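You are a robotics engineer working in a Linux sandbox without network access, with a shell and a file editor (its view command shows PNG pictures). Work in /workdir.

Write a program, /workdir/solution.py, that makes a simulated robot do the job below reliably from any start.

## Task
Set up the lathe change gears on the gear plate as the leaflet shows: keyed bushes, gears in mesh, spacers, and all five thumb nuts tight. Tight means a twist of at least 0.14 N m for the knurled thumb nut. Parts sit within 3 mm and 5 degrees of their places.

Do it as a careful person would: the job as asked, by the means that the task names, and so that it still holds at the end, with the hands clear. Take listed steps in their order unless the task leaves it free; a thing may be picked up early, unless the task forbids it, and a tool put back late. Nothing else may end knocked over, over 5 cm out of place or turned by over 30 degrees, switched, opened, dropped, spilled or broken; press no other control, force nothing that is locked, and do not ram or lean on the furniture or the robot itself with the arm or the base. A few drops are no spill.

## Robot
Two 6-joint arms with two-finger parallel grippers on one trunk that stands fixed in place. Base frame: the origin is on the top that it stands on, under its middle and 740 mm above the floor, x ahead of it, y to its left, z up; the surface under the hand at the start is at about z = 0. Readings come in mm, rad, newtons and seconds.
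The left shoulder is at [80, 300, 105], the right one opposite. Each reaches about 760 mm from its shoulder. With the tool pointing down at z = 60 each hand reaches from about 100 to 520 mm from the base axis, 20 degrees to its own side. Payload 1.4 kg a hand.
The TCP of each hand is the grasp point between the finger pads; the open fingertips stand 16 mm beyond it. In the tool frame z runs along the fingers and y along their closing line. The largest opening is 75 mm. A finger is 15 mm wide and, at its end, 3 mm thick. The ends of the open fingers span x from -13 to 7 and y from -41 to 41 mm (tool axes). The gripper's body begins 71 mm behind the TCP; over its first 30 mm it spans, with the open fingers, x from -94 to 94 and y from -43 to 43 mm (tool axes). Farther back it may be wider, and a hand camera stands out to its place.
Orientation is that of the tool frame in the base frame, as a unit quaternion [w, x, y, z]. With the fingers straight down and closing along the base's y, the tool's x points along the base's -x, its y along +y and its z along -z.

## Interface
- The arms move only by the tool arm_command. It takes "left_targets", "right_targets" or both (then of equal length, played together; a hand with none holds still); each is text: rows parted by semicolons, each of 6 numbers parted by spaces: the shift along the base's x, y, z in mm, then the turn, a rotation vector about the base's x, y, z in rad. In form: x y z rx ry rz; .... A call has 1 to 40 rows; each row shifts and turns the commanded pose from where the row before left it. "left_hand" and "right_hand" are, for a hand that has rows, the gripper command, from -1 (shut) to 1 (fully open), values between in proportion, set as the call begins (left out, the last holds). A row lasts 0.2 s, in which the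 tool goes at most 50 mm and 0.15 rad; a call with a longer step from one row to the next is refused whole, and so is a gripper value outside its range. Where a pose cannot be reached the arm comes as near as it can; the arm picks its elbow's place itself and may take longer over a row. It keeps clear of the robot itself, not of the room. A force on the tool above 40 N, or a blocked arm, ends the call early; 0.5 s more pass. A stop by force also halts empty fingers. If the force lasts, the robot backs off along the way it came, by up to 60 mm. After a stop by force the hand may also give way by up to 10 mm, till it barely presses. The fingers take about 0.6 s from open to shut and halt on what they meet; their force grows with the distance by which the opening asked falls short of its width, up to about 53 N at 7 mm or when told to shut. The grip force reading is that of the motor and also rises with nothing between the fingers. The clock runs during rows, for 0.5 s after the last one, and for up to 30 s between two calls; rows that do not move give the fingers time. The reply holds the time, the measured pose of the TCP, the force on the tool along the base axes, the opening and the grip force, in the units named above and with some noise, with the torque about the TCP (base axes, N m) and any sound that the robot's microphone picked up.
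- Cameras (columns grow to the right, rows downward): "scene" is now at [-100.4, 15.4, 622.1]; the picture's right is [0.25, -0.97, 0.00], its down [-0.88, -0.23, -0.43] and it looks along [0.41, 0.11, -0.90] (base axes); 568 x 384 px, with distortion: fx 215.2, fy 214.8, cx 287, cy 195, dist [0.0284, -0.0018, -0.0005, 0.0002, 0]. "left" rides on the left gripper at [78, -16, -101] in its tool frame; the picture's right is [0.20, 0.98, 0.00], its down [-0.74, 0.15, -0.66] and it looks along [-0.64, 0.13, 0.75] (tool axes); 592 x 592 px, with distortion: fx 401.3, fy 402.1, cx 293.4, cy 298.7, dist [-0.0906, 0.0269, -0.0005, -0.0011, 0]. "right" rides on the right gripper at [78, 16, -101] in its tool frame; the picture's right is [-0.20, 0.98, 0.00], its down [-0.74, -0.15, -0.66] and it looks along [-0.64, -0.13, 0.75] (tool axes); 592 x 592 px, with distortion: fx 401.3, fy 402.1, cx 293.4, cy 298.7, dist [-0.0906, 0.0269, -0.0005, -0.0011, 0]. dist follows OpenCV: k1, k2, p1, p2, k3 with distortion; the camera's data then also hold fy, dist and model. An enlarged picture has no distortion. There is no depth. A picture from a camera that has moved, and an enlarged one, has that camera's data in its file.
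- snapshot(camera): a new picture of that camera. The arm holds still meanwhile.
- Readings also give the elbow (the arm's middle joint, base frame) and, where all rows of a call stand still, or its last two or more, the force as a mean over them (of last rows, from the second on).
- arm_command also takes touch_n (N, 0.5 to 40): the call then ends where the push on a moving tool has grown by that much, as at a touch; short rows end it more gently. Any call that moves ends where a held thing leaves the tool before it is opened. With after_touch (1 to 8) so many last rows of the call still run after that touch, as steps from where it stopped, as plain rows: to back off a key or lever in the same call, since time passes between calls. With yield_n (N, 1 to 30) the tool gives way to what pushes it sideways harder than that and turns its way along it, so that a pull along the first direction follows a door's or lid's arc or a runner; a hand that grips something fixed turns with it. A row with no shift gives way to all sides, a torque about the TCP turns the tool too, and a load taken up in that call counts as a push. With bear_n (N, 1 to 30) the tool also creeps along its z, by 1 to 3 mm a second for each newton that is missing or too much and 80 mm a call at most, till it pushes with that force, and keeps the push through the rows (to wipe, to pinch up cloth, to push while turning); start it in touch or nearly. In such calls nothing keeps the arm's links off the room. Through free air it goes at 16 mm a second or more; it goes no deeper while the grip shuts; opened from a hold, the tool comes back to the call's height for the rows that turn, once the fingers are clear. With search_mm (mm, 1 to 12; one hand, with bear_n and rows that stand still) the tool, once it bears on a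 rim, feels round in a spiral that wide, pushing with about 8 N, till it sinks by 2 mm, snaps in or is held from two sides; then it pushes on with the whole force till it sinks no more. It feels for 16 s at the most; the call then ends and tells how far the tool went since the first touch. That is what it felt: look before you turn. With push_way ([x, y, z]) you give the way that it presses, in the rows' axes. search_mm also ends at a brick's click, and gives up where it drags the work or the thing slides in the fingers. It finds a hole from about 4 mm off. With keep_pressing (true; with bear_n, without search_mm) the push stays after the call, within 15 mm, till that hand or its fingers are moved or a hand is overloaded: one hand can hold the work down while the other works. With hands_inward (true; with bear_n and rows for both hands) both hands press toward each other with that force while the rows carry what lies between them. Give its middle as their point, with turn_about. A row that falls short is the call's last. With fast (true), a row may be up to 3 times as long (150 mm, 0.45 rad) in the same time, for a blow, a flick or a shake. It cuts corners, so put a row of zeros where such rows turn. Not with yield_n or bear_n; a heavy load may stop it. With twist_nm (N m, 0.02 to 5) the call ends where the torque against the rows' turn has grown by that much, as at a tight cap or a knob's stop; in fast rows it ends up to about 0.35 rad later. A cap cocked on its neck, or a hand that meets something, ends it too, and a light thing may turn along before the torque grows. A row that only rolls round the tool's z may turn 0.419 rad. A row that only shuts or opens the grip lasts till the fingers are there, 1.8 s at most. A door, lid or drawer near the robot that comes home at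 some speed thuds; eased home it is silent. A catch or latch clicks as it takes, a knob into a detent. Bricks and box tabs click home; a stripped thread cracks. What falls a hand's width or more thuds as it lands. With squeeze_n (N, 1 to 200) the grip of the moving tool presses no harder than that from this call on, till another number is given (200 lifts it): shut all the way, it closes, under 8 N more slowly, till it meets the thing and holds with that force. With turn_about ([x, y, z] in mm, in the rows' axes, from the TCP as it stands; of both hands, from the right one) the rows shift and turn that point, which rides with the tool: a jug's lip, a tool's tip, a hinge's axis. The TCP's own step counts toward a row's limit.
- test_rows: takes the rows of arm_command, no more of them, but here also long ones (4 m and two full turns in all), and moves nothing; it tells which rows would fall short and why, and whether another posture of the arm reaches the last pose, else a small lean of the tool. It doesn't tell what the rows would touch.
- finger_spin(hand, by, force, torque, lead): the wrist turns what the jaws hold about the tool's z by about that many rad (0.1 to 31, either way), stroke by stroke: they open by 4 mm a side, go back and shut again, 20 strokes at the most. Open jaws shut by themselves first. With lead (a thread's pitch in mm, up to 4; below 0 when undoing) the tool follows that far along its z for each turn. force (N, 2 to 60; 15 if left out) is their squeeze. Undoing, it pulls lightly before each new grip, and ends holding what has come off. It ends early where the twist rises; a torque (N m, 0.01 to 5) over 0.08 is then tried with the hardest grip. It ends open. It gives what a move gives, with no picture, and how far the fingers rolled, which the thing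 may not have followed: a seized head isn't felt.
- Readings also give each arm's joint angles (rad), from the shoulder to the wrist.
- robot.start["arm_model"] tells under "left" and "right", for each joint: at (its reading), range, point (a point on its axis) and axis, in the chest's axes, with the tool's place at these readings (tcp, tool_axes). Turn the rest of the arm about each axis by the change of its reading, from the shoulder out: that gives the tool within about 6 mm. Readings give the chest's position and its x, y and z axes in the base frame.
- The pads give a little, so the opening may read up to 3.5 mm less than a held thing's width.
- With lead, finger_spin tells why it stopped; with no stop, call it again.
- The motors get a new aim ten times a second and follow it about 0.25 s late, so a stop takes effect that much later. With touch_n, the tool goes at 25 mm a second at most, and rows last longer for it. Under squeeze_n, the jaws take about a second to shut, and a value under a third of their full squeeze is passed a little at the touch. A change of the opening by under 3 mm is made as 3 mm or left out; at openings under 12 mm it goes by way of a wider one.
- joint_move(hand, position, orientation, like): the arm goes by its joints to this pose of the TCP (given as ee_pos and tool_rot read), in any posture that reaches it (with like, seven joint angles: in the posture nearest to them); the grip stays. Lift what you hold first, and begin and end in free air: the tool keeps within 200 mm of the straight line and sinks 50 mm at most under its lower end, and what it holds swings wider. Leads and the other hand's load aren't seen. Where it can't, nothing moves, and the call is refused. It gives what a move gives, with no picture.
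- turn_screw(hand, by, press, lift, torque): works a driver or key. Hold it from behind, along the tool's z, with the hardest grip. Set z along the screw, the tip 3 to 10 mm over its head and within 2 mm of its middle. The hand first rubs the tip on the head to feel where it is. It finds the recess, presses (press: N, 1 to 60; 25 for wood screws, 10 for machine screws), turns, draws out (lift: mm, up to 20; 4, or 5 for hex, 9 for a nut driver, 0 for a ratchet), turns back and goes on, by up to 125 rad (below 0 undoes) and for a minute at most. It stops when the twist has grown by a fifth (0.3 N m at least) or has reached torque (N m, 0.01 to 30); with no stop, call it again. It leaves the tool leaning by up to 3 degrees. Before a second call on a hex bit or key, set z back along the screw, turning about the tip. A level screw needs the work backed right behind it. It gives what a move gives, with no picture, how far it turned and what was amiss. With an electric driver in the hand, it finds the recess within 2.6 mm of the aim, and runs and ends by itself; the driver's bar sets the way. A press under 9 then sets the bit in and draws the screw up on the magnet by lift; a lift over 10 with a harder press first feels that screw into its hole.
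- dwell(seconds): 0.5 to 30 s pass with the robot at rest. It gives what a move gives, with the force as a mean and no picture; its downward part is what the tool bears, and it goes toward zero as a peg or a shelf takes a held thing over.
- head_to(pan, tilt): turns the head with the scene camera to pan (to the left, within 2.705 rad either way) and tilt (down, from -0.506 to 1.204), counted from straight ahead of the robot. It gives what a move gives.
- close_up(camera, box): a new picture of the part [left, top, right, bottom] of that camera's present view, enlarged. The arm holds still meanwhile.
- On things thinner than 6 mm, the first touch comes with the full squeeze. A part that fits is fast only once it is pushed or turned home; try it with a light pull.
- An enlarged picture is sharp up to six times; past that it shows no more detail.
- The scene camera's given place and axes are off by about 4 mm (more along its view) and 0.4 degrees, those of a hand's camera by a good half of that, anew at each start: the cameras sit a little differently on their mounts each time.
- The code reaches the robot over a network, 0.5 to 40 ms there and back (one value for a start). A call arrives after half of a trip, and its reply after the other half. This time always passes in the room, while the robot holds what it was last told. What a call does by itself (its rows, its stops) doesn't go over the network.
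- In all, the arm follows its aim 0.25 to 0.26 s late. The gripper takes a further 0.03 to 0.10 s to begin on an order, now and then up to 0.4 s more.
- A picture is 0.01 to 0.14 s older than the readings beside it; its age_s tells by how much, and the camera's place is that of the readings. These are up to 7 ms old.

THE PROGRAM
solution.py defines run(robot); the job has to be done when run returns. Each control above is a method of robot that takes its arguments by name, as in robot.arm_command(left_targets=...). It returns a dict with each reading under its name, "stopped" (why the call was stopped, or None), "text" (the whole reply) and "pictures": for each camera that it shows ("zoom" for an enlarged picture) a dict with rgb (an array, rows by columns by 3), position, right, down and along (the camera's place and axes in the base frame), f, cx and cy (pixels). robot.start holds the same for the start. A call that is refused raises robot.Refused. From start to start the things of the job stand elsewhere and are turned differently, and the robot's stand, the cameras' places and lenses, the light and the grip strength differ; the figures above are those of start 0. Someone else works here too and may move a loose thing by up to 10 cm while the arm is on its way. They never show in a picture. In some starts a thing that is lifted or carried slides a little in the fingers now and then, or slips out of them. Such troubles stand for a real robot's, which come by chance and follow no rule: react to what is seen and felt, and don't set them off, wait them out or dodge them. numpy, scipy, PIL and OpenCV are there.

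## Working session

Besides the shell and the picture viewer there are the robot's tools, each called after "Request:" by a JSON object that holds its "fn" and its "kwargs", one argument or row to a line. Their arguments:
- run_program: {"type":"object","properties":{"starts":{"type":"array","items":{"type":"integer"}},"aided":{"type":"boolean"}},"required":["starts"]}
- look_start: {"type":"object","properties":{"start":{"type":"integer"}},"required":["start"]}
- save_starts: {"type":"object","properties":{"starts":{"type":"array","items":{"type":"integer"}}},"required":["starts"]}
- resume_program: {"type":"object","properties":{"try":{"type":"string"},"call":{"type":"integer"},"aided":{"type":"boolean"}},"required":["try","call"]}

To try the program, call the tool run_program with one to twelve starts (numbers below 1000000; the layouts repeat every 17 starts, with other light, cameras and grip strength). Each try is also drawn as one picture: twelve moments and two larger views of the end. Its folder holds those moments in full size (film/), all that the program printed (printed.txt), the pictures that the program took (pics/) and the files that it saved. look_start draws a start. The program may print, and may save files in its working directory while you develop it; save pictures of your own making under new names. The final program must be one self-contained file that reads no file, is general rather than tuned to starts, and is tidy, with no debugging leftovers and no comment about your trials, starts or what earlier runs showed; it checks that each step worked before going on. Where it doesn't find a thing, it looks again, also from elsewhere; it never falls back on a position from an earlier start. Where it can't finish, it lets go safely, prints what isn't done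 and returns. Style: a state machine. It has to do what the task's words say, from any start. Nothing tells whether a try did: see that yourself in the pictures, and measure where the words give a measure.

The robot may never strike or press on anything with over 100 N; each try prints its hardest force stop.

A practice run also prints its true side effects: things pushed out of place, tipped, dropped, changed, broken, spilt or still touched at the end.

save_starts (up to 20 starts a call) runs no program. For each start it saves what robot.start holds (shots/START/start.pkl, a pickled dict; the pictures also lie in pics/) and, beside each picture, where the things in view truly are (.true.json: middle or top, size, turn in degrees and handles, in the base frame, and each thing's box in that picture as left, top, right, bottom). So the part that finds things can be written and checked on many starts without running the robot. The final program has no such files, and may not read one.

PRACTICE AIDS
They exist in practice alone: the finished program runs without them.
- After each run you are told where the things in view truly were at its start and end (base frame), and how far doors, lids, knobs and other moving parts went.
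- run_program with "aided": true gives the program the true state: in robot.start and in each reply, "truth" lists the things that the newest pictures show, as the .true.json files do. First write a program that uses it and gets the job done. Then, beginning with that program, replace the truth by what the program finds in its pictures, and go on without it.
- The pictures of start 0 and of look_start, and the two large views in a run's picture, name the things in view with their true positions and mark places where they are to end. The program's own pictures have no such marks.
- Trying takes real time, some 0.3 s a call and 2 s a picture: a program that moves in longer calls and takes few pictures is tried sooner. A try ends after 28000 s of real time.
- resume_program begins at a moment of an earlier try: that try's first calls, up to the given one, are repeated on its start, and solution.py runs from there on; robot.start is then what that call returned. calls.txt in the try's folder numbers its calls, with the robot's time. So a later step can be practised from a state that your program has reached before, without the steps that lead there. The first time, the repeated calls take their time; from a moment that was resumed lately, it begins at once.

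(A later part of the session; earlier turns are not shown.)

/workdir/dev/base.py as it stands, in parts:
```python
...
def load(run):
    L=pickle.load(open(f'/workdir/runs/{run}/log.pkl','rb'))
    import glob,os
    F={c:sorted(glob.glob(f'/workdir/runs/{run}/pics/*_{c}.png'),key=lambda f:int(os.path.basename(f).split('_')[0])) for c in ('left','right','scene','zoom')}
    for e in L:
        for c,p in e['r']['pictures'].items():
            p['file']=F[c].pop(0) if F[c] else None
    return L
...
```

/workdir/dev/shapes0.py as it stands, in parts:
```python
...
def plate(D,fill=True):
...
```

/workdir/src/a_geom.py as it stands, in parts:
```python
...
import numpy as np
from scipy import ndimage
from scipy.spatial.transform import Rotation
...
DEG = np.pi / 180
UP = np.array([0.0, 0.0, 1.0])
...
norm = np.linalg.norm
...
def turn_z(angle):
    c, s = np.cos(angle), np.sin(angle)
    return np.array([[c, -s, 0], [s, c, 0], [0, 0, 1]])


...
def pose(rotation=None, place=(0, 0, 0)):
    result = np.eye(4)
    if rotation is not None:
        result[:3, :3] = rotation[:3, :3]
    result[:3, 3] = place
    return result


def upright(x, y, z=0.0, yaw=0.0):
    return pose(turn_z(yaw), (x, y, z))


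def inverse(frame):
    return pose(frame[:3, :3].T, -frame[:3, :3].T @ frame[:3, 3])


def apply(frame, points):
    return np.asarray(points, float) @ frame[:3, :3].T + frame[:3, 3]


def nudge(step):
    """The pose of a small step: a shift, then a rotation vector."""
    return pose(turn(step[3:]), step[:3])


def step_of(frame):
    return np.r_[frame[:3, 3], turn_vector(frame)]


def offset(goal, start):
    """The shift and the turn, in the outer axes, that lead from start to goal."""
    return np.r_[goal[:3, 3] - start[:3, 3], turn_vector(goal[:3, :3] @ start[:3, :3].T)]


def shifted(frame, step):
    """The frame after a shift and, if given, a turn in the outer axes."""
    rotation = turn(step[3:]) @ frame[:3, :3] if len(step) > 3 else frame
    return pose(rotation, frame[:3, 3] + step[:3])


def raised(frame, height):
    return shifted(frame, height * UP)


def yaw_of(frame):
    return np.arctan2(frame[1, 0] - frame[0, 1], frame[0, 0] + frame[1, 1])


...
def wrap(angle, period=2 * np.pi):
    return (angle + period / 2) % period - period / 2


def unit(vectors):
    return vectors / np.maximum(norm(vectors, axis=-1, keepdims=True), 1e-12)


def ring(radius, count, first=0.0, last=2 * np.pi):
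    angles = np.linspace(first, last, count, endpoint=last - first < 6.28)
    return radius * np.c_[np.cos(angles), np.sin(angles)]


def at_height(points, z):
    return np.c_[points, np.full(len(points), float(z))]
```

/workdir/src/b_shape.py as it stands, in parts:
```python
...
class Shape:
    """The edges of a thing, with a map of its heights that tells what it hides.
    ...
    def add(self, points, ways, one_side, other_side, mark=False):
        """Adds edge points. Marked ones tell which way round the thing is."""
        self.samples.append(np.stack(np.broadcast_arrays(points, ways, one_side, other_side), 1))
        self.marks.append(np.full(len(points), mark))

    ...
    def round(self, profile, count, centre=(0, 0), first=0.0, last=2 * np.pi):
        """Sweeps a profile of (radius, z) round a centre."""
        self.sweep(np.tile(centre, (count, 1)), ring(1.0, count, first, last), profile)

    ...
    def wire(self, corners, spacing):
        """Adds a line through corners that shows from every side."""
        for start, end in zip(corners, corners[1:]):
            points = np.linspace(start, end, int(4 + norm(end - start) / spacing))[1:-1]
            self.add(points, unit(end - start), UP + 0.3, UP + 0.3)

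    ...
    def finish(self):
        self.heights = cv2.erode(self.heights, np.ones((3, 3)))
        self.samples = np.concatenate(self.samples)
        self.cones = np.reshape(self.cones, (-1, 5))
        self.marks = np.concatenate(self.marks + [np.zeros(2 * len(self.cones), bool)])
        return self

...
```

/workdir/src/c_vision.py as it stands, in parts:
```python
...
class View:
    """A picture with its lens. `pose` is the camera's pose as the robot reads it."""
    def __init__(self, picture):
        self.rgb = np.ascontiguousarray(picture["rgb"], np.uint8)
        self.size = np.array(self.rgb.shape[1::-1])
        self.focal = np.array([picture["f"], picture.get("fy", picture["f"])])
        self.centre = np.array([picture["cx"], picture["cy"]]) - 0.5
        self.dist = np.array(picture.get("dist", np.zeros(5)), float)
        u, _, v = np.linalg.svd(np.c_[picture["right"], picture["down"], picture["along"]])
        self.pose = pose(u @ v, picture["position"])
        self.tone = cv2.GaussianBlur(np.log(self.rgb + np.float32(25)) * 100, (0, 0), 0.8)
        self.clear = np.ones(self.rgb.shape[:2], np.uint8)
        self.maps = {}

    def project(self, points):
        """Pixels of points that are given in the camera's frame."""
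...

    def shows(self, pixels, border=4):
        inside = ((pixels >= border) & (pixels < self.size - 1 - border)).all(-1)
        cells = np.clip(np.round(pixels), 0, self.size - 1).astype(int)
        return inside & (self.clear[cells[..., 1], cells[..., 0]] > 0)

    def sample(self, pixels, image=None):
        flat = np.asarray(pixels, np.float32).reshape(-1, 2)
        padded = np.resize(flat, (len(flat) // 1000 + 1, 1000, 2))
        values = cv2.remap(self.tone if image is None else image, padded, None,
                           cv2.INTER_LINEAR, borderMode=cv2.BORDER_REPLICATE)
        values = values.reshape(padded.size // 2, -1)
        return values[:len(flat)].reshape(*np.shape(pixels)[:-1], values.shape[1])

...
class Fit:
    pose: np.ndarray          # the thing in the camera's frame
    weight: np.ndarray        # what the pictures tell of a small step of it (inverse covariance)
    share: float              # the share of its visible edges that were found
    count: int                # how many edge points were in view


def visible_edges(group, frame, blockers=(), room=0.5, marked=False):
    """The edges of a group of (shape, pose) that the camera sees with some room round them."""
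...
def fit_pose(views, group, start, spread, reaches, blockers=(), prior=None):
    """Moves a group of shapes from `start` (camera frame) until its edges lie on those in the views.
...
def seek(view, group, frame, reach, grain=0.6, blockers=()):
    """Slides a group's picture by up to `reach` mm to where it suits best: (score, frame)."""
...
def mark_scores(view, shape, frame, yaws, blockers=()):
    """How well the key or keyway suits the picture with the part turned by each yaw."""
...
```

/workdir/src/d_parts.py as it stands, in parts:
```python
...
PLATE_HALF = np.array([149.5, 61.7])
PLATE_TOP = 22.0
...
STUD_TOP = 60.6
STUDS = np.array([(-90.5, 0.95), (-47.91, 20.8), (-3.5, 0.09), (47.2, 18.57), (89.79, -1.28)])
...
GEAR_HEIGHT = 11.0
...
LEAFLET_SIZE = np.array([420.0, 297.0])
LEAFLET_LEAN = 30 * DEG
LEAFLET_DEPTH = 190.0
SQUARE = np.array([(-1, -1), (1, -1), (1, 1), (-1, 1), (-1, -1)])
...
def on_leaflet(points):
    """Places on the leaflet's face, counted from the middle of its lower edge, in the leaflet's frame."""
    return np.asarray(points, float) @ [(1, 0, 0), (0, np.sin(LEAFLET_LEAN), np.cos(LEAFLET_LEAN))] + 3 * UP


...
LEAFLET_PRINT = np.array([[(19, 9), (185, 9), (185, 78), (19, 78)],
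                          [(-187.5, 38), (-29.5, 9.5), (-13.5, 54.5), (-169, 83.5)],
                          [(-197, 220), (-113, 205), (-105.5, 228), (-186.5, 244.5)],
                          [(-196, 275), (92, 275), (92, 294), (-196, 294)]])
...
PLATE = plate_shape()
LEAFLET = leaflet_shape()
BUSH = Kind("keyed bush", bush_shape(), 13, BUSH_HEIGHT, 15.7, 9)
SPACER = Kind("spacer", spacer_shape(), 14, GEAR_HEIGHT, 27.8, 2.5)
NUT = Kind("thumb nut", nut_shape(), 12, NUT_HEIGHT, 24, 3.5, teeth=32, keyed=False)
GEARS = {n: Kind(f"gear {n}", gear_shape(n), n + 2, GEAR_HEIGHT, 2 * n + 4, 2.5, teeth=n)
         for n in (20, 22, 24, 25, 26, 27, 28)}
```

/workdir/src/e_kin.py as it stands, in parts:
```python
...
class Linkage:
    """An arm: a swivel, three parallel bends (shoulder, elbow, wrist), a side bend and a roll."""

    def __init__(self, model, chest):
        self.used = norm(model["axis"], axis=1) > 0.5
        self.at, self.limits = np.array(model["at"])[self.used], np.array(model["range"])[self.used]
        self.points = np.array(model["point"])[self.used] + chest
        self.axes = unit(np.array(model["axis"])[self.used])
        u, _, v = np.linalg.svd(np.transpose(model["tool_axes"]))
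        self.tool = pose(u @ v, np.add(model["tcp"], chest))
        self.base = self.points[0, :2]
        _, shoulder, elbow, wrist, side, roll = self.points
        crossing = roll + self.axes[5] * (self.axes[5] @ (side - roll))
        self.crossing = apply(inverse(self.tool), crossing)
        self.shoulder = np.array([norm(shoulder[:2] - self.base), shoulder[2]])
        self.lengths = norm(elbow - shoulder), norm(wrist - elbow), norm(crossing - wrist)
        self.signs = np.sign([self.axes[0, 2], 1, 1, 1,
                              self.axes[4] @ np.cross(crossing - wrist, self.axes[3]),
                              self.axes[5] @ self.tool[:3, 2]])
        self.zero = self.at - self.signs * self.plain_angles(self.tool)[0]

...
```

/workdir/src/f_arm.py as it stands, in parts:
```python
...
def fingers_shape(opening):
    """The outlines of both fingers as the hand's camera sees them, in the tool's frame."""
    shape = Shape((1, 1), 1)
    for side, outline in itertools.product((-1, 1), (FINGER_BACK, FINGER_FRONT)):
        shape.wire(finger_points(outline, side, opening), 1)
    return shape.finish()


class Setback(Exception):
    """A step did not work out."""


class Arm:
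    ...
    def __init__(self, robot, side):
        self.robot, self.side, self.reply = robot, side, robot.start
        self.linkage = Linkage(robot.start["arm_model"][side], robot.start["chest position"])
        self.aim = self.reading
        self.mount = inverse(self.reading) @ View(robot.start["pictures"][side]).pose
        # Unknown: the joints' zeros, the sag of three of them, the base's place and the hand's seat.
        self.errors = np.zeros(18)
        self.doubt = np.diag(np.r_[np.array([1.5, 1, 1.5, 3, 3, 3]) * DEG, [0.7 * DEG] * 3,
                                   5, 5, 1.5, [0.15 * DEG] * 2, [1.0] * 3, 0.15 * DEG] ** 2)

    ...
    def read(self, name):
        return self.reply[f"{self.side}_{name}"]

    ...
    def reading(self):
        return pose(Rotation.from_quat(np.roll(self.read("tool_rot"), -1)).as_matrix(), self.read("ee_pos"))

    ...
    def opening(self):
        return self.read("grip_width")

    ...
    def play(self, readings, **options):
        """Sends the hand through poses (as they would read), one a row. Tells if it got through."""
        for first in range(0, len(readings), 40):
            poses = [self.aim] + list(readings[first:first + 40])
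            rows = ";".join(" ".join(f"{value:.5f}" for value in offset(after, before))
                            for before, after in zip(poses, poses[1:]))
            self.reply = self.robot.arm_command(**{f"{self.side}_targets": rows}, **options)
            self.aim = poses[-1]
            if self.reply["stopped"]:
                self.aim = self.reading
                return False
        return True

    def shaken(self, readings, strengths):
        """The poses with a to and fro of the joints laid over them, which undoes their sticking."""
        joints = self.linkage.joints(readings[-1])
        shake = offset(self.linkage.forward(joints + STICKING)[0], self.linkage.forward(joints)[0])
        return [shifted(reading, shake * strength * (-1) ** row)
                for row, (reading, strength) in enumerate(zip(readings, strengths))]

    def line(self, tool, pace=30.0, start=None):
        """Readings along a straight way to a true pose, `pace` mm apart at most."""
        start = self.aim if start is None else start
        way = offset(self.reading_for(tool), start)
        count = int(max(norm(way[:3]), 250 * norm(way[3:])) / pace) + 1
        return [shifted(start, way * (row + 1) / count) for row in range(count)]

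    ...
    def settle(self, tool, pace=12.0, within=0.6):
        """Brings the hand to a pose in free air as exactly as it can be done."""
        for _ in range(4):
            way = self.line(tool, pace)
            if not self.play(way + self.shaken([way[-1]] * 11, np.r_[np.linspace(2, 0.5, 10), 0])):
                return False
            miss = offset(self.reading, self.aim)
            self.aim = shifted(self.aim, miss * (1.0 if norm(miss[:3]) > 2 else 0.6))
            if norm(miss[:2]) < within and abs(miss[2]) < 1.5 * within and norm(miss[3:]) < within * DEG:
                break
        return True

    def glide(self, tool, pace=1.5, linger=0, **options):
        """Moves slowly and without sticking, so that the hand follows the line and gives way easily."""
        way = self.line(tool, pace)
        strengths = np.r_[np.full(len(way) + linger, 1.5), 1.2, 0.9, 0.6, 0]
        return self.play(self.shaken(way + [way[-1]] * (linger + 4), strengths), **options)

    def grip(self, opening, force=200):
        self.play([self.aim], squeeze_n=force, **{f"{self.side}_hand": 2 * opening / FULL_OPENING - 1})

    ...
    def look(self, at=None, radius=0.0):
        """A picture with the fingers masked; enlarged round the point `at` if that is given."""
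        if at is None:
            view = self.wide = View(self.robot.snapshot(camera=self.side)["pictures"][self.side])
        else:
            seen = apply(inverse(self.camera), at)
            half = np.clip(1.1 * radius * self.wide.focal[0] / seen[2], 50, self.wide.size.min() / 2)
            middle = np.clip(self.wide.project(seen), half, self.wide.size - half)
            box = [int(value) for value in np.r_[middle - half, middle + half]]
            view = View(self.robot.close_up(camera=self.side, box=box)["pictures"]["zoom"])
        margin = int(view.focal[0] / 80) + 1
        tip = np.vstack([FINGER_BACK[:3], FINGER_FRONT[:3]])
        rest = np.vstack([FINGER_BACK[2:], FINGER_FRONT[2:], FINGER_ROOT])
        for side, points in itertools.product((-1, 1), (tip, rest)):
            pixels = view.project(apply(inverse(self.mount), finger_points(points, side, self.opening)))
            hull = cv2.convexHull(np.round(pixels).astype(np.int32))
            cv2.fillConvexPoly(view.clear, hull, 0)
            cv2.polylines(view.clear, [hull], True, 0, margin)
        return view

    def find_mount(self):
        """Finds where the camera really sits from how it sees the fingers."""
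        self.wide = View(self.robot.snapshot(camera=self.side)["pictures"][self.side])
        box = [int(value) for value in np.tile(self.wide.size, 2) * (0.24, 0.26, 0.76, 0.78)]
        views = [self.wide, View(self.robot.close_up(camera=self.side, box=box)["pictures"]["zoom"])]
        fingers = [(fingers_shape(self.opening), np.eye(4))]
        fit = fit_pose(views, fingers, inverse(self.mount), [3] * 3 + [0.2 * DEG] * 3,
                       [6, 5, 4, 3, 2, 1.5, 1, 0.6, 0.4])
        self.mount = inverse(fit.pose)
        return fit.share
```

View /workdir/tmp/m.png

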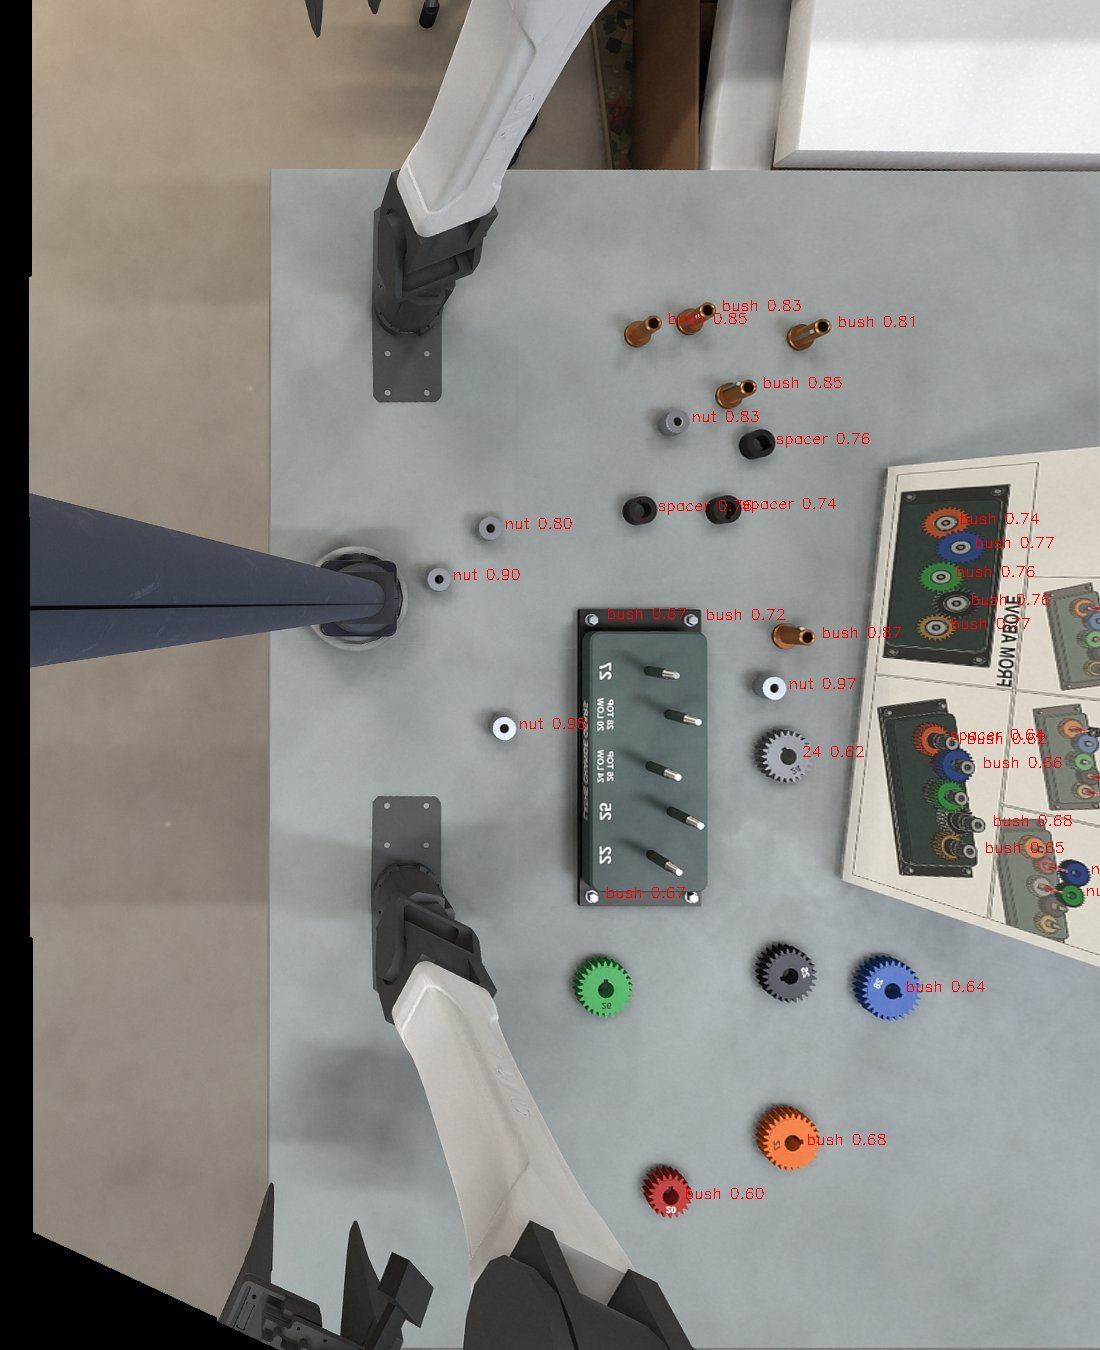

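```bash
cd /workdir && cp -r src tmp/src_old && cd src && cat >> a_geom.py <<'EOF'


def grid(*axes):
    """All combinations of the values along the axes, one a row."""
    return np.stack(np.meshgrid(*axes, indexing="ij"), -1).reshape(-1, len(axes)).astype(float)


def nearest_rotation(matrix):
    u, _, v = np.linalg.svd(matrix)
    return u @ v


def poses(rotations, places):
    result = np.zeros(rotations.shape[:-2] + (4, 4))
    result[..., :3, :3], result[..., :3, 3], result[..., 3, 3] = rotations, places, 1
    return result


def hand_poses(places, headings, tilts, point=(0, 0, 0)):
    """Tool poses with a level closing line, whose `point` lies at the places.

    The camera looks along the heading; a positive tilt swings the fingers from down toward it.
    """
    headings, tilts = np.broadcast_arrays(headings, tilts)
    rotations = Rotation.from_euler("ZY", np.stack([headings, np.pi - tilts], -1)).as_matrix()
    return poses(rotations, places - rotations @ point if np.ndim(point) == 1 else
                 places - np.einsum("nij,nj->ni", rotations, point))


def heading_of(vectors):
    return np.arctan2(vectors[..., 1], vectors[..., 0])


def carried(frames, balls):
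    """Balls (x, y, z, radius) that ride on each of several frames."""
    centres = balls[:, :3] @ np.swapaxes(frames[..., :3, :3], -1, -2) + frames[..., None, :3, 3]
    return np.concatenate([centres, np.broadcast_to(balls[:, 3:], centres[..., :1].shape)], -1)
EOF
python - <<'EOF'
s=open('c_vision.py').read()
s=s.replace('''        u, _, v = np.linalg.svd(np.c_[picture["right"], picture["down"], picture["along"]])
        self.pose = pose(u @ v, picture["position"])
''','''        axes = np.c_[picture["right"], picture["down"], picture["along"]]
        self.pose = pose(nearest_rotation(axes), picture["position"])
''')
s=s.replace('''    def shows(self''','''    def box_round(self, point, radius):
        """The part of the picture that holds a ball round a point (camera frame), for enlarging."""
        half = np.clip(radius * self.focal[0] * norm(point) / point[2] ** 2 / self.size.min(), 1 / 12, 0.5)
        middle = np.clip(self.project(point), half * self.size, (1 - half) * self.size)
        return [int(value) for value in np.r_[middle - half * self.size, middle + half * self.size]]

    def shows(self''')
s=s.replace('''    count: int                # how many edge points were in view
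''','''    count: int                # how many edge points were in view
    likeness: float = 0.0     # how well the directions of its edges agree with the picture
    key: float = 0.0          # how clearly its key or keyway shows
''')
open('c_vision.py','w').write(s)
EOF
rm e_kin.py f_arm.py
cat > e_find.py <<'EOF'
from d_parts import *
# ---------------------------------------------------------------- finding things

ON_TABLE = [20, 20, 0.1, 1e-4, 1e-4, 0.2]


def straddles(outline, spacing, width):
    """Pairs of points just inside and just outside an outline."""
    pairs = []
    for start, end in zip(outline, np.roll(outline, -1, 0)):
        out = width * unit((end - start)[::-1] * (1, -1))
        points = np.linspace(start, end, int(3.5 + norm(end - start) / spacing))[1:-1]
        pairs += [(point - out, point + out) for point in points]
    return np.array(pairs)


def likely_places(view, pairs, places, yaws, count=4):
    """The poses on the table at which the first point of each pair is darker than the second."""
    grey, back = view.tone.mean(-1), inverse(view.pose)
    centres = apply(back, at_height(places, 0)).astype(np.float32)[:, None, None]
    scores = np.zeros((len(yaws), len(places)))
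    for row, yaw in zip(scores, yaws):
        tones = view.sample(view.project(centres + pairs @ (back[:3, :3] @ turn_z(yaw)).T), grey)
        row[:] = np.clip((tones[..., 1, 0] - tones[..., 0, 0]) / 25, -1, 1).mean(1)
    found = []
    for _ in range(count):
        yaw, place = np.unravel_index(scores.argmax(), scores.shape)
        found.append(upright(*places[place], 0, yaws[yaw]))
        scores[:, norm(places - places[place], axis=1) < 40] = -1
    return found


def fit_on_table(view, shape, guesses):
    fits = [fit_pose([view], [(shape, np.eye(4))], inverse(view.pose) @ guess, ON_TABLE, [12, 9, 7, 5, 3, 2, 1.5])
            for guess in guesses]
    return max(fits, key=lambda fit: (fit.share - 0.3) * fit.count)


def find_plate(view):
    pairs = np.insert(straddles(SQUARE[:4] * PLATE_HALF, 40, 11), 2, 8, axis=2)
    places = grid(np.arange(-100, 700, 12), np.arange(-700, 700, 12))
    guesses = likely_places(view, pairs, places[norm(places, axis=1) < 700], np.arange(0, 180, 6) * DEG)
    return fit_on_table(view, PLATE, [guess @ upright(0, 0, 0, yaw) for guess in guesses for yaw in (0, np.pi)])


def find_leaflet(view, plate):
    pairs = on_leaflet(np.vstack([straddles(outline, 60, 9) for outline in LEAFLET_PRINT]))
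    places = apply(plate, grid(np.arange(-400, 400, 10), np.arange(60, 500, 10), [0]))[:, :2]
    yaws = yaw_of(plate) + np.arange(-45, 46, 5) * DEG
    return fit_on_table(view, LEAFLET, likely_places(view, pairs, places, yaws))


def round_things(view, camera, low, high):
    """Where an enlarged picture shows rings as the parts have them, within a rectangle of the table.

    Each row holds a score and the point where the line of sight meets the height of a gear's face.
    """
    rays = at_height(((SQUARE[:4] + 1) / 2 * view.size - view.centre) / view.focal, 1) @ camera[:3, :3].T
    corners = camera[:2, 3] + rays[:, :2] * (camera[2, 3] - GEAR_HEIGHT) / np.maximum(-rays[:, 2:], 0.01)
    low, high = np.maximum(low, corners.min(0)), np.minimum(high, corners.max(0))
    if (high - low).min() < 20:
        return np.zeros((0, 4))
    lens = np.array([[view.focal[0], 0, view.centre[0]], [0, view.focal[1], view.centre[1]], [0, 0, 1]])
    warp = lens @ (inverse(camera) @ upright(*low, GEAR_HEIGHT))[:3, [0, 1, 3]]
    size, flags = tuple(int(value) for value in high - low), cv2.WARP_INVERSE_MAP | cv2.INTER_LINEAR
    tone = cv2.warpPerspective(view.tone, warp, size, flags=flags, borderMode=cv2.BORDER_REPLICATE)
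    doubled = ((cv2.Sobel(tone, -1, 1, 0) + 1j * cv2.Sobel(tone, -1, 0, 1)) ** 2).sum(-1)
    doubled *= cv2.warpPerspective(view.clear, warp, size, flags=flags) / (abs(doubled) + 24.0 ** 2)

    def circle(radius):
        half = int(radius + 2)
        y, x = np.mgrid[-half:half + 1, -half:half + 1]
        kernel = np.maximum(1 - abs(np.hypot(x, y) - radius), 0) * np.exp(2j * np.arctan2(y, x))
        return sum(cv2.filter2D(np.float32(piece(doubled)), -1, piece(kernel) / abs(kernel).sum())
                   for piece in (np.real, np.imag))

    others = np.max([circle(5.4), circle(13.9)] + [0.25 - circle(teeth) for teeth in (20, 22, 24.5, 27.5)], 0)
    scores = np.maximum(circle(8.05) + others, circle(11.8) + circle(4.4)) / 2
    rows, columns = np.nonzero((scores == ndimage.maximum_filter(scores, 21)) & (scores > 0.42))
    return np.c_[scores[rows, columns], at_height(low + np.c_[columns, rows], GEAR_HEIGHT)]


def locate(view, kind, guess, reach, lean=0.02, blockers=(), trust=0.0):
    """Fits a part near its guessed pose (camera frame). `trust` is that in the guess of its key."""
    group = [(kind.shape, np.eye(4))]
    coarse = max(1.0, 2.5 * guess[2, 3] / view.focal[0])
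    phases = np.arange(-3, 3) * np.pi / 3 / kind.teeth if kind.teeth else [0]
    starts = [pose(guess[:3, :3] @ turn_z(phase), guess[:3, 3] * distance)
              for phase in phases for distance in ((0.95, 1, 1.05) if reach > 10 else (1,))]
    _, frame = max((seek(view, group, start, reach, 0.3 if kind is NUT else 0.6, blockers) for start in starts),
                   key=lambda found: found[0])
    frame = pose(guess[:3, :3] @ turn_z(yaw_of(inverse(guess) @ frame)), frame[:3, 3])

    def fixed(frame):
        return [(shape, pose(turn_z(-yaw_of(inverse(guess) @ frame))) @ place) for shape, place in blockers]

    spread = [9, 9, 9, lean, lean, 0.1 if kind.teeth else 1e-4]
    fit = fit_pose([view], group, frame, spread, np.array([1.5, 1, 0.7]), fixed(frame))
    spin, key = np.eye(4), 0.0
    if kind.keyed:
        yaws = wrap(np.linspace(0, 2 * np.pi, kind.teeth or 120, endpoint=False))
        scores = mark_scores(view, kind.shape, fit.pose, yaws, fixed(fit.pose))
        best = np.argmax(scores - trust * np.minimum(abs(yaws) / 0.25, 1))
        spin, key = pose(turn_z(yaws[best])), scores[best]
    fit = fit_pose([view], group, fit.pose @ spin, spread[:5] + [0.1], coarse * np.array([0.6, 0.4, 0.3]),
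                   fixed(fit.pose @ spin), prior=frame @ spin)
    fit.likeness, fit.key = seek(view, group, fit.pose, 0.1, 0.3, fixed(fit.pose))[0], key
    return fit


def onto_height(camera, point, z):
    """Where the line of sight through a point meets a height."""
    eye = camera[:3, 3]
    return eye + (point - eye) * (z - eye[2]) / (point[2] - eye[2])


def identify(view, camera, point):
    """The kind of part that stands on the table in the line of sight through a point, and its fit."""
    best = []
    for kind in KINDS:
        guess = inverse(camera) @ upright(*onto_height(camera, point, kind.height)[:2])
        phases = np.arange(4) * np.pi / 2 / kind.teeth if kind in GEARS.values() else [0]
        best.append(max((*seek(view, [(kind.shape, np.eye(4))], guess @ pose(turn_z(phase)), 5), kind)
                        for phase in phases) if False else
                    max(((*seek(view, [(kind.shape, np.eye(4))], guess @ pose(turn_z(phase)), 5), kind)
                         for phase in phases), key=lambda found: found[0]))
    return [(kind, locate(view, kind, frame, 1.5)) for _, frame, kind in best]
EOF
cat >> d_parts.py <<'EOF'
KINDS = [BUSH, SPACER, NUT, *GEARS.values()]
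EOF
cat > f_bench.py <<'EOF'
from e_find import *
# ---------------------------------------------------------------- what stands on the bench

MAST = np.array([(0, 0, 15, 48)] + [(-0.25 * z, 0, z, 36) for z in range(60, 640, 30)], float)
ARM_FOOT_HALF = np.array([37.0, 106.0])
ARM_BASE_RADIUS, ARM_BASE_HEIGHT = 68.0, 150.0


@dataclass(eq=False)
class Part:
    kind: Kind
    pose: np.ndarray          # in the base frame while it is loose, in the plate's frame on a stud
    tried: list = field(default_factory=list)      # grasps that came to nothing


def outside(*gaps):
    """The distance from a convex body, given those from its pairs of faces."""
    gaps = np.stack(np.broadcast_arrays(*gaps))
    return norm(np.maximum(gaps, 0), axis=0) + np.minimum(gaps.max(0), 0)


class Bench:
    """Knows where things are, and how much room they leave."""

    def __init__(self):
        self.plate = self.leaflet = None
        self.arms, self.loose = [], []
        self.stacks = [[] for _ in STUDS]

    def posts(self, skip=None):
        """Upright cylinders (x, y, radius, height) round the studs and the parts."""
        posts = [(*apply(self.plate, (*stud, 0))[:2], 5, STUD_TOP) for stud in STUDS]
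        placed = [(part, self.plate @ part.pose) for stack in self.stacks for part in stack]
        for part, place in placed + [(part, part.pose) for part in self.loose]:
            if part is not skip:
                posts.append((*place[:2, 3], part.kind.radius, place[2, 3] + part.kind.height))
        return np.array(posts)

    def from_plate(self, points):
        x, y, z = np.moveaxis(abs(apply(inverse(self.plate), points)), -1, 0)
        return np.minimum(outside(x - PLATE_HALF[0], y - PLATE_HALF[1] - 2, z - 11),
                          outside(x - 128, y - 58, z - PLATE_TOP))

    def from_leaflet(self, points):
        x, y, z = np.moveaxis(apply(inverse(self.leaflet), points), -1, 0)
        before = np.maximum(z * np.sin(LEAFLET_LEAN) - y * np.cos(LEAFLET_LEAN), -y)
        above = z - on_leaflet(LEAFLET_SIZE)[2]
        return outside(abs(x) - LEAFLET_SIZE[0] / 2, np.maximum(before, above), y - LEAFLET_DEPTH)

    def from_robot(self, points, mover=None):
        """The distance from the mast, the arms' bases and every arm but the one that moves."""
        balls = np.vstack([MAST] + [arm.balls() + (0, 0, 0, 15) for arm in self.arms if arm is not mover])
        gaps = [(cdist(points.reshape(-1, 3), balls[:, :3]) - balls[:, 3]).min(1).reshape(points.shape[:-1])]
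        for arm in self.arms:
            x, y, z = np.moveaxis(abs(points - (*arm.linkage.base, 0)), -1, 0)
            gaps += [outside(np.hypot(x, y) - ARM_BASE_RADIUS, z - ARM_BASE_HEIGHT),
                     outside(x - ARM_FOOT_HALF[0], y - ARM_FOOT_HALF[1], z - 5)]
        return np.min(gaps, 0)

    def room(self, balls, mover=None, skip=None):
        """For each set of balls, its distance from the nearest thing that stands on the table."""
        points, posts = balls[..., :3], self.posts(skip)
        gaps = np.min([self.from_plate(points), self.from_leaflet(points) - 10,
                       self.from_robot(points, mover)], 0)
        low = points[..., 2] - balls[..., 3] < posts[:, 3].max() + 40
        beside = cdist(points[low, :2], posts[:, :2]) - posts[:, 2]
        gaps[low] = np.minimum(gaps[low], outside(beside, points[low, 2:] - posts[:, 3]).min(1))
        return (gaps - balls[..., 3]).min(-1)

    def blockers(self, skip=None):
        """The parts on the studs as (shape, pose in the plate's frame)."""
        return [(part.kind.shape, part.pose) for stack in self.stacks for part in stack if part is not skip]
EOF
sed -i 's/^from scipy import ndimage/from scipy import ndimage\nfrom scipy.sparse.csgraph import dijkstra\nfrom scipy.spatial.distance import cdist/' a_geom.py
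cat > g_arm.py <<'EOF'
from f_bench import *
# ---------------------------------------------------------------- the arms

FINGERTIP = 15.6
FULL_OPENING = 75.0
TRAVEL_ROOM = 16.0
STICKING = np.array([-5, 14, -13, 8, 8, -8]) * 1e-3
FINGER_BACK = np.array([(4.63, 0.12, 15.62), (-5.54, 0.04, 15.55), (-18, 0.03, 1.6), (-45.11, 1.81, -28.79)])
FINGER_FRONT = np.array([(4.63, 0.12, 15.62), (5.28, 2.68, 15.93), (5.58, 7.47, -11.89), (5.95, 18.56, -39.17)])
FINGER_ROOT = np.array([(6, 1, -12), (6, 26, -56), (6, 26, -72), (6, 1, -72), (-70, 1, -58), (-70, 26, -72)])
FINGER_BALLS = np.array([(x, y, z, radius) for z, y, radius, xs in [
    (14, 1.5, 1.6, (3.2, -0.5, -4.2)), (9, 2.2, 2.8, (2.5, -3, -8.5)), (2, 3, 3.2, (2.5, -6, -14)),
    (-7, 4, 4.5, (1.2, -10, -21)), (-19, 6, 7, (-1, -15, -30)), (-34, 9, 10, (-4, -23, -43)),
    (-56, 13, 17, (-9, -43, -78))] for x in xs])
HAND_BALLS = np.array([(-10, 26, -76, 19), (-10, -26, -76, 19), (-76, 26, -76, 19), (-76, -26, -76, 19),
                       (-48, 0, -105, 38), (-44, 0, -150, 34)], float)
CAMERA_BALLS = np.array([(83, 17, -106, 17), (50, 13, -110, 9), (15, 8, -114, 9)], float)


class Setback(Exception):
    """A step did not work out."""


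def finger_points(points, side, opening):
    points = np.array(points)
    points[:, 1] = side * (points[:, 1] + opening / 2)
    return points


def fingers_shape(opening):
    """The outlines of both fingers as the hand's camera sees them, in the tool's frame."""
    shape = Shape((1, 1), 1)
    for side, outline in itertools.product((-1, 1), (FINGER_BACK, FINGER_FRONT)):
        shape.wire(finger_points(outline, side, opening), 1)
    return shape.finish()


class Linkage:
    """An arm: a swivel, three parallel bends (shoulder, elbow, wrist), a side bend and a roll.

    The methods take one pose or set of angles, or an array of them.
    """

    def __init__(self, model, chest):
        used = norm(model["axis"], axis=1) > 0.5
        swivel, shoulder, elbow, wrist, side, roll = np.array(model["point"])[used] + chest
        axes = unit(np.array(model["axis"])[used])
        tool = pose(nearest_rotation(np.transpose(model["tool_axes"])), np.add(model["tcp"], chest))
        crossing = roll + axes[5] * (axes[5] @ (side - roll))
        self.base = swivel[:2]
        self.crossing = apply(inverse(tool), crossing)
        self.shoulder = np.array([norm(shoulder[:2] - self.base), shoulder[2]])
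        self.lengths = norm([elbow - shoulder, wrist - elbow, crossing - wrist], axis=1)
        signs = np.sign([axes[0, 2], 1, 1, 1, axes[4] @ np.cross(crossing - wrist, axes[3]),
                         axes[5] @ tool[:3, 2]])
        travel = np.array(model["range"])[used].T - np.array(model["at"])[used]
        self.low, self.high = np.sort(self.angles(tool) + signs * travel, 0)
        self.low[2] = max(self.low[2], 0.15)

    def angles(self, tool):
        crossing = tool[..., :3, :3] @ self.crossing + tool[..., :3, 3]
        swivel = heading_of(crossing[..., :2] - self.base)
        outward = np.stack([np.cos(swivel), np.sin(swivel), 0 * swivel], -1)
        x_axis, z_axis = tool[..., :3, 0], tool[..., :3, 2]
        pitch = np.arctan2((z_axis * outward).sum(-1), z_axis[..., 2]) % (2 * np.pi)
        side = np.arcsin(np.clip((z_axis * np.cross(UP, outward)).sum(-1), -1, 1))
        unrolled = outward * np.cos(pitch)[..., None] - UP * np.sin(pitch)[..., None]
        roll = np.arctan2((np.cross(unrolled, x_axis) * z_axis).sum(-1), (unrolled * x_axis).sum(-1))
        upper, lower, last = self.lengths
        out = norm(crossing[..., :2] - self.base, axis=-1) - last * np.sin(pitch) - self.shoulder[0]
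        up = crossing[..., 2] - last * np.cos(pitch) - self.shoulder[1]
        elbow = np.arccos(np.clip((out ** 2 + up ** 2 - upper ** 2 - lower ** 2) / (2 * upper * lower), -1, 1))
        lift = np.arctan2(out, up) - np.arctan2(lower * np.sin(elbow), upper + lower * np.cos(elbow))
        return np.stack([swivel, lift, elbow, pitch - lift - elbow, side, roll], -1)

    def skeleton(self, angles):
        """The places of the shoulder, the elbow, the wrist, the last two axes' crossing and their motor."""
        slants = np.cumsum(angles[..., [1, 2, 3, 3]] * (1, 1, 1, 0) - (0, 0, 0, np.pi / 2), -1)
        links = np.r_[self.lengths, 55][:, None] * np.stack([np.sin(slants), np.cos(slants)], -1)
        out, up = np.moveaxis(self.shoulder + np.cumsum(np.insert(links, 0, 0, axis=-2), -2), -1, 0)
        swivel = angles[..., :1]
        return np.stack([self.base[0] + out * np.cos(swivel), self.base[1] + out * np.sin(swivel), up], -1)

    def tool(self, angles):
        bends = np.stack([angles[..., 0], angles[..., 1:4].sum(-1), -angles[..., 4]], -1)
        rotation = (Rotation.from_euler("ZYX", bends) * Rotation.from_rotvec(angles[..., 5:] * UP)).as_matrix()
        return poses(rotation, self.skeleton(angles)[..., 3, :] - rotation @ self.crossing)

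    def balls(self, angles):
        """Balls (x, y, z, radius) that cover the links."""
        mix = np.array([(0.35, 0.65, 0, 0, 0), (0, 1, 0, 0, 0), (0, 0.75, 0.25, 0, 0), (0, 0.5, 0.5, 0, 0),
                        (0, 0.25, 0.75, 0, 0), (0, 0, 1, 0, 0), (0, 0, 0.3, 0.7, 0), (0, 0, 0, 0, 1)])
        centres = mix @ self.skeleton(angles)
        radii = np.array([45, 62, 62, 50, 45, 48, 42, 45.0])[:, None]
        return np.concatenate([centres, np.broadcast_to(radii, centres[..., :1].shape)], -1)

    def leeway(self, angles):
        """How far the nearest joint is from its end."""
        return np.minimum(angles - self.low, self.high - angles).min(-1)


class Arm:
    """Moves a hand by its true pose, which it learns to tell from the readings as it sees the plate."""

    def __init__(self, robot, side, bench):
        self.robot, self.side, self.bench, self.reply = robot, side, bench, robot.start
        self.linkage = Linkage(robot.start["arm_model"][side], robot.start["chest position"])
        self.aim = self.reading
        self.wide = View(robot.start["pictures"][side])
        self.mount = inverse(self.reading) @ self.wide.pose
        self.held = self.hold = None
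        # Unknown: the joints' zeros, the sag of three of them, the base's place and the hand's seat.
        self.errors = np.zeros(18)
        self.doubt = np.diag(np.r_[np.array([1.5, 1, 1.5, 3, 3, 3]) * DEG, [0.7 * DEG] * 3,
                                   5, 5, 1.5, [0.15 * DEG] * 2, [1.0] * 3, 0.15 * DEG] ** 2)

    # ---- readings

    def read(self, name):
        return self.reply[f"{self.side}_{name}"]

    @property
    def reading(self):
        return pose(Rotation.from_quat(np.roll(self.read("tool_rot"), -1)).as_matrix(), self.read("ee_pos"))

    @property
    def opening(self):
        return self.read("grip_width")

    @property
    def tool(self):
        return self.true_pose(self.reading, self.errors)

    @property
    def camera(self):
        return self.tool @ self.mount

    def angle_errors(self, angles, errors):
        out = norm(self.linkage.skeleton(angles)[..., :2] - self.linkage.base, axis=-1)
        levers = (out[..., [3, 3, 3]] - out[..., :3]) * (1, 1, 3) - (280, 190, 0)
        return errors[:6] + (errors[6:9] * levers / 200) @ np.eye(6)[1:4]

    def true_pose(self, reading, errors):
        angles = self.linkage.angles(reading)
        tool = self.linkage.tool(angles + self.angle_errors(angles, errors))
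        return nudge(np.r_[errors[9:14], 0]) @ tool @ nudge(np.r_[errors[14:], 0, 0])

    def angles_for(self, tools):
        """The joints' angles, as they would read, for true poses."""
        base, seat = nudge(np.r_[self.errors[9:14], 0]), nudge(np.r_[self.errors[14:], 0, 0])
        angles = true = self.linkage.angles(inverse(base) @ tools @ inverse(seat))
        for _ in range(3):
            angles = true - self.angle_errors(angles, self.errors)
        return angles

    def reading_for(self, tools):
        return self.linkage.tool(self.angles_for(tools))

    def learn(self, fit, place):
        """Takes in that a thing which stands at `place` was seen as in `fit`."""
        def miss(errors):
            return step_of(inverse(place) @ self.true_pose(self.reading, errors) @ self.mount @ fit.pose)

        noise = np.linalg.inv(fit.weight + 1e-6 * np.eye(6)) * 9 + np.diag(np.repeat([0.6, 0.15 * DEG], 3) ** 2)
        errors = self.errors
        for _ in range(2):
            now = miss(errors)
            slope = np.transpose([(miss(errors + step) - now) / 1e-4 for step in 1e-4 * np.eye(len(errors))])
            gain = self.doubt @ slope.T @ np.linalg.inv(slope @ self.doubt @ slope.T + noise)
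            errors = self.errors - gain @ (now - slope @ (errors - self.errors))
        self.errors, self.doubt = errors, self.doubt - gain @ slope @ self.doubt

    # ---- room

    def balls(self, tools=None, opening=None, loaded=False):
        """Balls that cover the arm and the hand at these poses, and the held part if `loaded`."""
        tools = self.tool if tools is None else tools
        opening = self.opening if opening is None else opening
        hand = [finger_points(FINGER_BALLS, side, opening) for side in (-1, 1)]
        hand += [HAND_BALLS, CAMERA_BALLS * (1, np.sign(self.mount[1, 3]), 1, 1)]
        if loaded and self.held:
            rims = np.vstack([ring(self.held.kind.radius - 3, 12), ring(self.held.kind.radius / 3, 4)])
            hand.append(carried(self.hold, at_height(at_height(rims, 3), 3)))
        return np.concatenate([carried(tools, np.vstack(hand)), self.linkage.balls(self.linkage.angles(tools))], -2)

    def room(self, tools, opening=None, skip=None, loaded=False):
        """The free distance round the arm at these poses. Only the fingers may come near the table."""
        balls = self.balls(tools, opening, loaded)
        heights = (balls[..., 2] - balls[..., 3])[..., 0 if loaded else 2 * len(FINGER_BALLS):]
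        return np.minimum(self.bench.room(balls, self, skip), heights.min(-1))

    def leeway(self, tools):
        return self.linkage.leeway(self.angles_for(tools))

    def postures(self, swivels, radii, heights, tilts, rolls):
        """Tool poses for all combinations of these values, counted from the arm's base."""
        swivel, radius, height, tilt, roll = grid(swivels, radii, heights, tilts, rolls).T
        places = np.c_[self.linkage.base + radius[:, None] * np.c_[np.cos(swivel), np.sin(swivel)], height]
        return hand_poses(places, swivel + roll, tilt)

    def route(self, goal):
        """True poses along a way of the joints to the goal that keeps clear of everything."""
        ends = np.array([self.true_pose(self.aim, self.errors), goal])
        first, last = self.linkage.angles(ends)
        margin = TRAVEL_ROOM if self.errors.any() else 2.5 * TRAVEL_ROOM
        end_balls, end_rooms = self.balls(ends), self.room(ends, loaded=True)

        def free(tools):
            away = norm(self.balls(tools)[:, None] - end_balls, axis=-1).mean(-1)
            needed = np.minimum((end_rooms - 2 + 0.15 * away).min(-1), margin)
            return self.room(tools, loaded=True) >= needed

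        def between(start, end):
            count = int(abs(end - start) @ (500, 500, 350, 250, 200, 130) / 10) + 2
            return self.linkage.tool(np.linspace(start, end, count))

        if free(between(first, last)).all():
            return between(first, last)
        stops = np.vstack([[raised(end, height) for end in ends for height in (20, 45, 80)],
                           self.postures(np.linspace(first[0], last[0], 4), [190, 250, 320, 400, 500],
                                         [115, 160, 220], [0, 0.4], [first[5], -first[5], -last[5], 0])])
        stops = stops[self.leeway(stops) > 0.03]
        nodes = np.vstack([first, last, self.linkage.angles(stops[free(stops)])])
        weighted = nodes * (1.5, 1.5, 1, 0.7, 0.7, 0.7)
        costs = cdist(weighted, weighted) + 0.05
        for _ in range(400):
            lengths, parents = dijkstra(costs, indices=1, return_predecessors=True)
            if np.isinf(lengths[0]):
                break
            node, legs = 0, []
            while node != 1 and free(leg := between(nodes[node], nodes[parents[node]])).all():
                node, legs = parents[node], legs + [leg]
            if node == 1:
                return np.vstack(legs)
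            costs[node, parents[node]] = costs[parents[node], node] = 0
        raise Setback(f"the {self.side} arm finds no free way")

    # ---- motion

    def rows(self, readings):
        steps = [offset(after, before) for before, after in zip([self.aim, *readings], readings)]
        return {f"{self.side}_targets": ";".join(" ".join(f"{value:.5f}" for value in step) for step in steps)}

    def play(self, readings, **options):
        """Sends the hand through poses (as they would read), one a row. Gives the reason of a stop."""
        for first in range(0, len(readings), 40):
            batch = readings[first:first + 40]
            self.reply = self.robot.arm_command(**self.rows(batch), **options)
            self.aim = batch[-1]
            if self.reply["stopped"] or "out of reach" in self.reply["text"]:
                self.aim = self.reading
                return self.reply["stopped"] or "out of reach"
        return None

    def follow(self, readings, **options):
        if stop := self.play(readings, **options):
            raise Setback(f"the {self.side} arm did not get through: {stop}")

    def can_reach(self, tool):
        """Whether the robot would let the hand go straight to this pose."""
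        return "fall short" not in self.robot.test_rows(**self.rows(self.line(tool, 15)[:40]))["text"]

    def travel(self, goal):
        readings = self.reading_for(self.route(goal))
        steps = np.array([offset(after, before) for before, after in zip(readings, readings[1:])])
        shares = np.maximum(norm(steps[:, :3], axis=1) / 42, norm(steps[:, 3:], axis=1) / 0.145)
        chosen, spent = [], 0.0
        for reading, share in zip(readings, shares):
            if spent + share > 1:
                chosen.append(reading)
                spent = 0.0
            spent += share
        self.follow(chosen + [readings[-1]])

    def line(self, tool, pace):
        """Readings along a straight way to a true pose, `pace` mm apart at most."""
        way = offset(self.reading_for(tool), self.aim)
        count = int(max(norm(way[:3]) / pace, norm(way[3:]) / min(pace / 60, 0.1))) + 1
        return [shifted(self.aim, way * (row + 1) / count) for row in range(count)]

    def shaken(self, readings, strengths):
        """The poses with a to and fro of the joints laid over them, which undoes their sticking."""
        shakes = np.outer(strengths * (-1.0) ** np.arange(len(readings)), STICKING)
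        angles = self.linkage.angles(np.array(readings)) + shakes
        return list(self.linkage.tool(np.clip(angles, self.linkage.low + 0.003, self.linkage.high - 0.003)))

    def move(self, tool, pace=15.0):
        self.follow(self.line(tool, pace))

    def settle(self, tool, within=0.6):
        """Brings the hand to a pose in free air as exactly as it can be done."""
        for _ in range(4):
            way = self.line(tool, 12)
            self.follow(way[:-1] + self.shaken([way[-1]] * 10, np.r_[np.linspace(2, 0.5, 9), 0]))
            miss = offset(self.reading, self.aim)
            self.aim = shifted(self.aim, miss * (1.0 if norm(miss[:3]) > 2 else 0.6))
            if norm(miss[:2]) < within and abs(miss[2]) < 1.5 * within and norm(miss[3:]) < within * DEG:
                break

    def glide(self, tool, pace=1.5):
        """Moves slowly and without sticking, so that the hand follows the line and gives way easily."""
        way = self.line(tool, pace)
        self.follow(self.shaken(way + [way[-1]] * 4, np.r_[np.full(len(way), 1.5), 1.2, 0.9, 0.6, 0]))

    def grip(self, opening, force=200):
        share = 2 * min(opening, FULL_OPENING) / FULL_OPENING - 1
        self.play([self.aim], squeeze_n=force, **{f"{self.side}_hand": share})

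    # ---- pictures

    def look(self, at=None, radius=0.0):
        """A picture with the fingers masked; enlarged round the point `at` if that is given."""
        if at is None:
            view = View(self.robot.snapshot(camera=self.side)["pictures"][self.side])
        else:
            box = self.wide.box_round(apply(inverse(self.camera), at), radius)
            view = View(self.robot.close_up(camera=self.side, box=box)["pictures"]["zoom"])
        margin = int(view.focal[0] / 80) + 1
        tip = np.vstack([FINGER_BACK[:3], FINGER_FRONT[:3]])
        rest = np.vstack([FINGER_BACK[2:], FINGER_FRONT[2:], FINGER_ROOT])
        for side, points in itertools.product((-1, 1), (tip, rest)):
            pixels = view.project(apply(inverse(self.mount), finger_points(points, side, self.opening)))
            hull = cv2.convexHull(np.round(pixels).astype(np.int32))
            cv2.fillConvexPoly(view.clear, hull, 0)
            cv2.polylines(view.clear, [hull], True, 0, margin)
        return view

    def find_mount(self):
        """Finds where the camera really sits from how it sees the fingers."""
        box = [int(value) for value in np.tile(self.wide.size, 2) * (0.24, 0.26, 0.76, 0.78)]
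        views = [View(self.robot.snapshot(camera=self.side)["pictures"][self.side]),
                 View(self.robot.close_up(camera=self.side, box=box)["pictures"]["zoom"])]
        fit = fit_pose(views, [(fingers_shape(self.opening), np.eye(4))], inverse(self.mount),
                       [3] * 3 + [0.2 * DEG] * 3, [6, 5, 4, 3, 2, 1.5, 1, 0.6, 0.4])
        note('mount', self.side, fit.share, deg(offset(inverse(fit.pose), self.mount)))  #D
        if fit.share > 0.6:
            self.mount = inverse(fit.pose)
        return fit.share > 0.6
EOF
cat >> a_geom.py <<'EOF'
def note(*a): pass  #X
def deg(x): return np.r_[x[:3], x[3:] / DEG]  #D
EOF
cd ../dev && cat > m1.py <<'EOF'
from util import *
from g_arm import *
class R: pass
fix=pickle.load(open('fix.pkl','rb'))
for i in range(17):
    r=R();r.start=start(i);b=Bench();b.plate,b.leaflet=fix[i];b.arms=[Arm(r,h,b) for h in('left','right')]
    a=b.arms[0]
    if i==0: print(a.linkage.low,a.linkage.high,a.linkage.angles(a.reading),offset(a.tool,a.reading))
    o=[]
    for a,s in zip(b.arms,(1,-1)):
        t=time.time();g=a.postures([s*2.2],[280],[130],[0],[0])[0]
        try: w=a.route(g);o+=['room %.0f n=%d min %.0f %.1fs'%(a.room(a.tool[None],loaded=True)[0],len(w),a.room(w,loaded=True).min(),time.time()-t)]
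        except Setback as e: o+=[a.room(a.tool[None],loaded=True),e]
    print(i,o)
EOF
python m1.py
```

```text
[-3.02 -1.54  0.15 -1.3  -1.54 -2.06] [2.58 2.06 2.81 1.78 1.54 2.06] [-0.01  0.44  1.11  1.61 -0.01 -0.01] [ 0.  0.  0. -0. -0.  0.]
0 ['room 68 n=133 min 68 0.0s', 'room 68 n=137 min 68 0.0s']
1 ['room 68 n=134 min 68 0.0s', 'room 67 n=138 min 67 0.0s']
2 ['room 8 n=134 min 8 0.0s', 'room 67 n=137 min 67 0.0s']
3 ['room -33 n=133 min -33 0.0s', 'room 67 n=137 min 67 0.0s']
4 ['room 68 n=135 min 68 0.0s', 'room -54 n=137 min -54 0.0s']
5 ['room 23 n=150 min 23 0.3s', 'room 67 n=138 min 67 0.0s']
6 ['room 68 n=134 min 68 0.0s', 'room 67 n=138 min 67 0.0s']
7 ['room 8 n=135 min 8 0.0s', 'room 67 n=139 min 67 0.0s']
8 ['room 68 n=134 min 68 0.0s', 'room 67 n=137 min 67 0.0s']
9 ['room 68 n=135 min 68 0.0s', 'room 24 n=124 min 24 0.0s']
10 ['room -29 n=134 min -29 0.0s', 'room 70 n=89 min 70 0.0s']
11 ['room 36 n=150 min 36 0.3s', 'room 68 n=137 min 68 0.0s']
12 ['room 52 n=133 min 52 0.0s', 'room 67 n=138 min 67 0.0s']
13 ['room 68 n=137 min 68 0.0s', 'room -48 n=137 min -48 0.0s']
14 ['room 62 n=134 min 62 0.0s', 'room 67 n=138 min 67 0.0s']
15 ['room 61 n=134 min 61 0.0s', 'room 68 n=138 min 68 0.0s']
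16 ['room 68 n=136 min 68 0.0s', 'room -44 n=137 min -44 0.0s']
```

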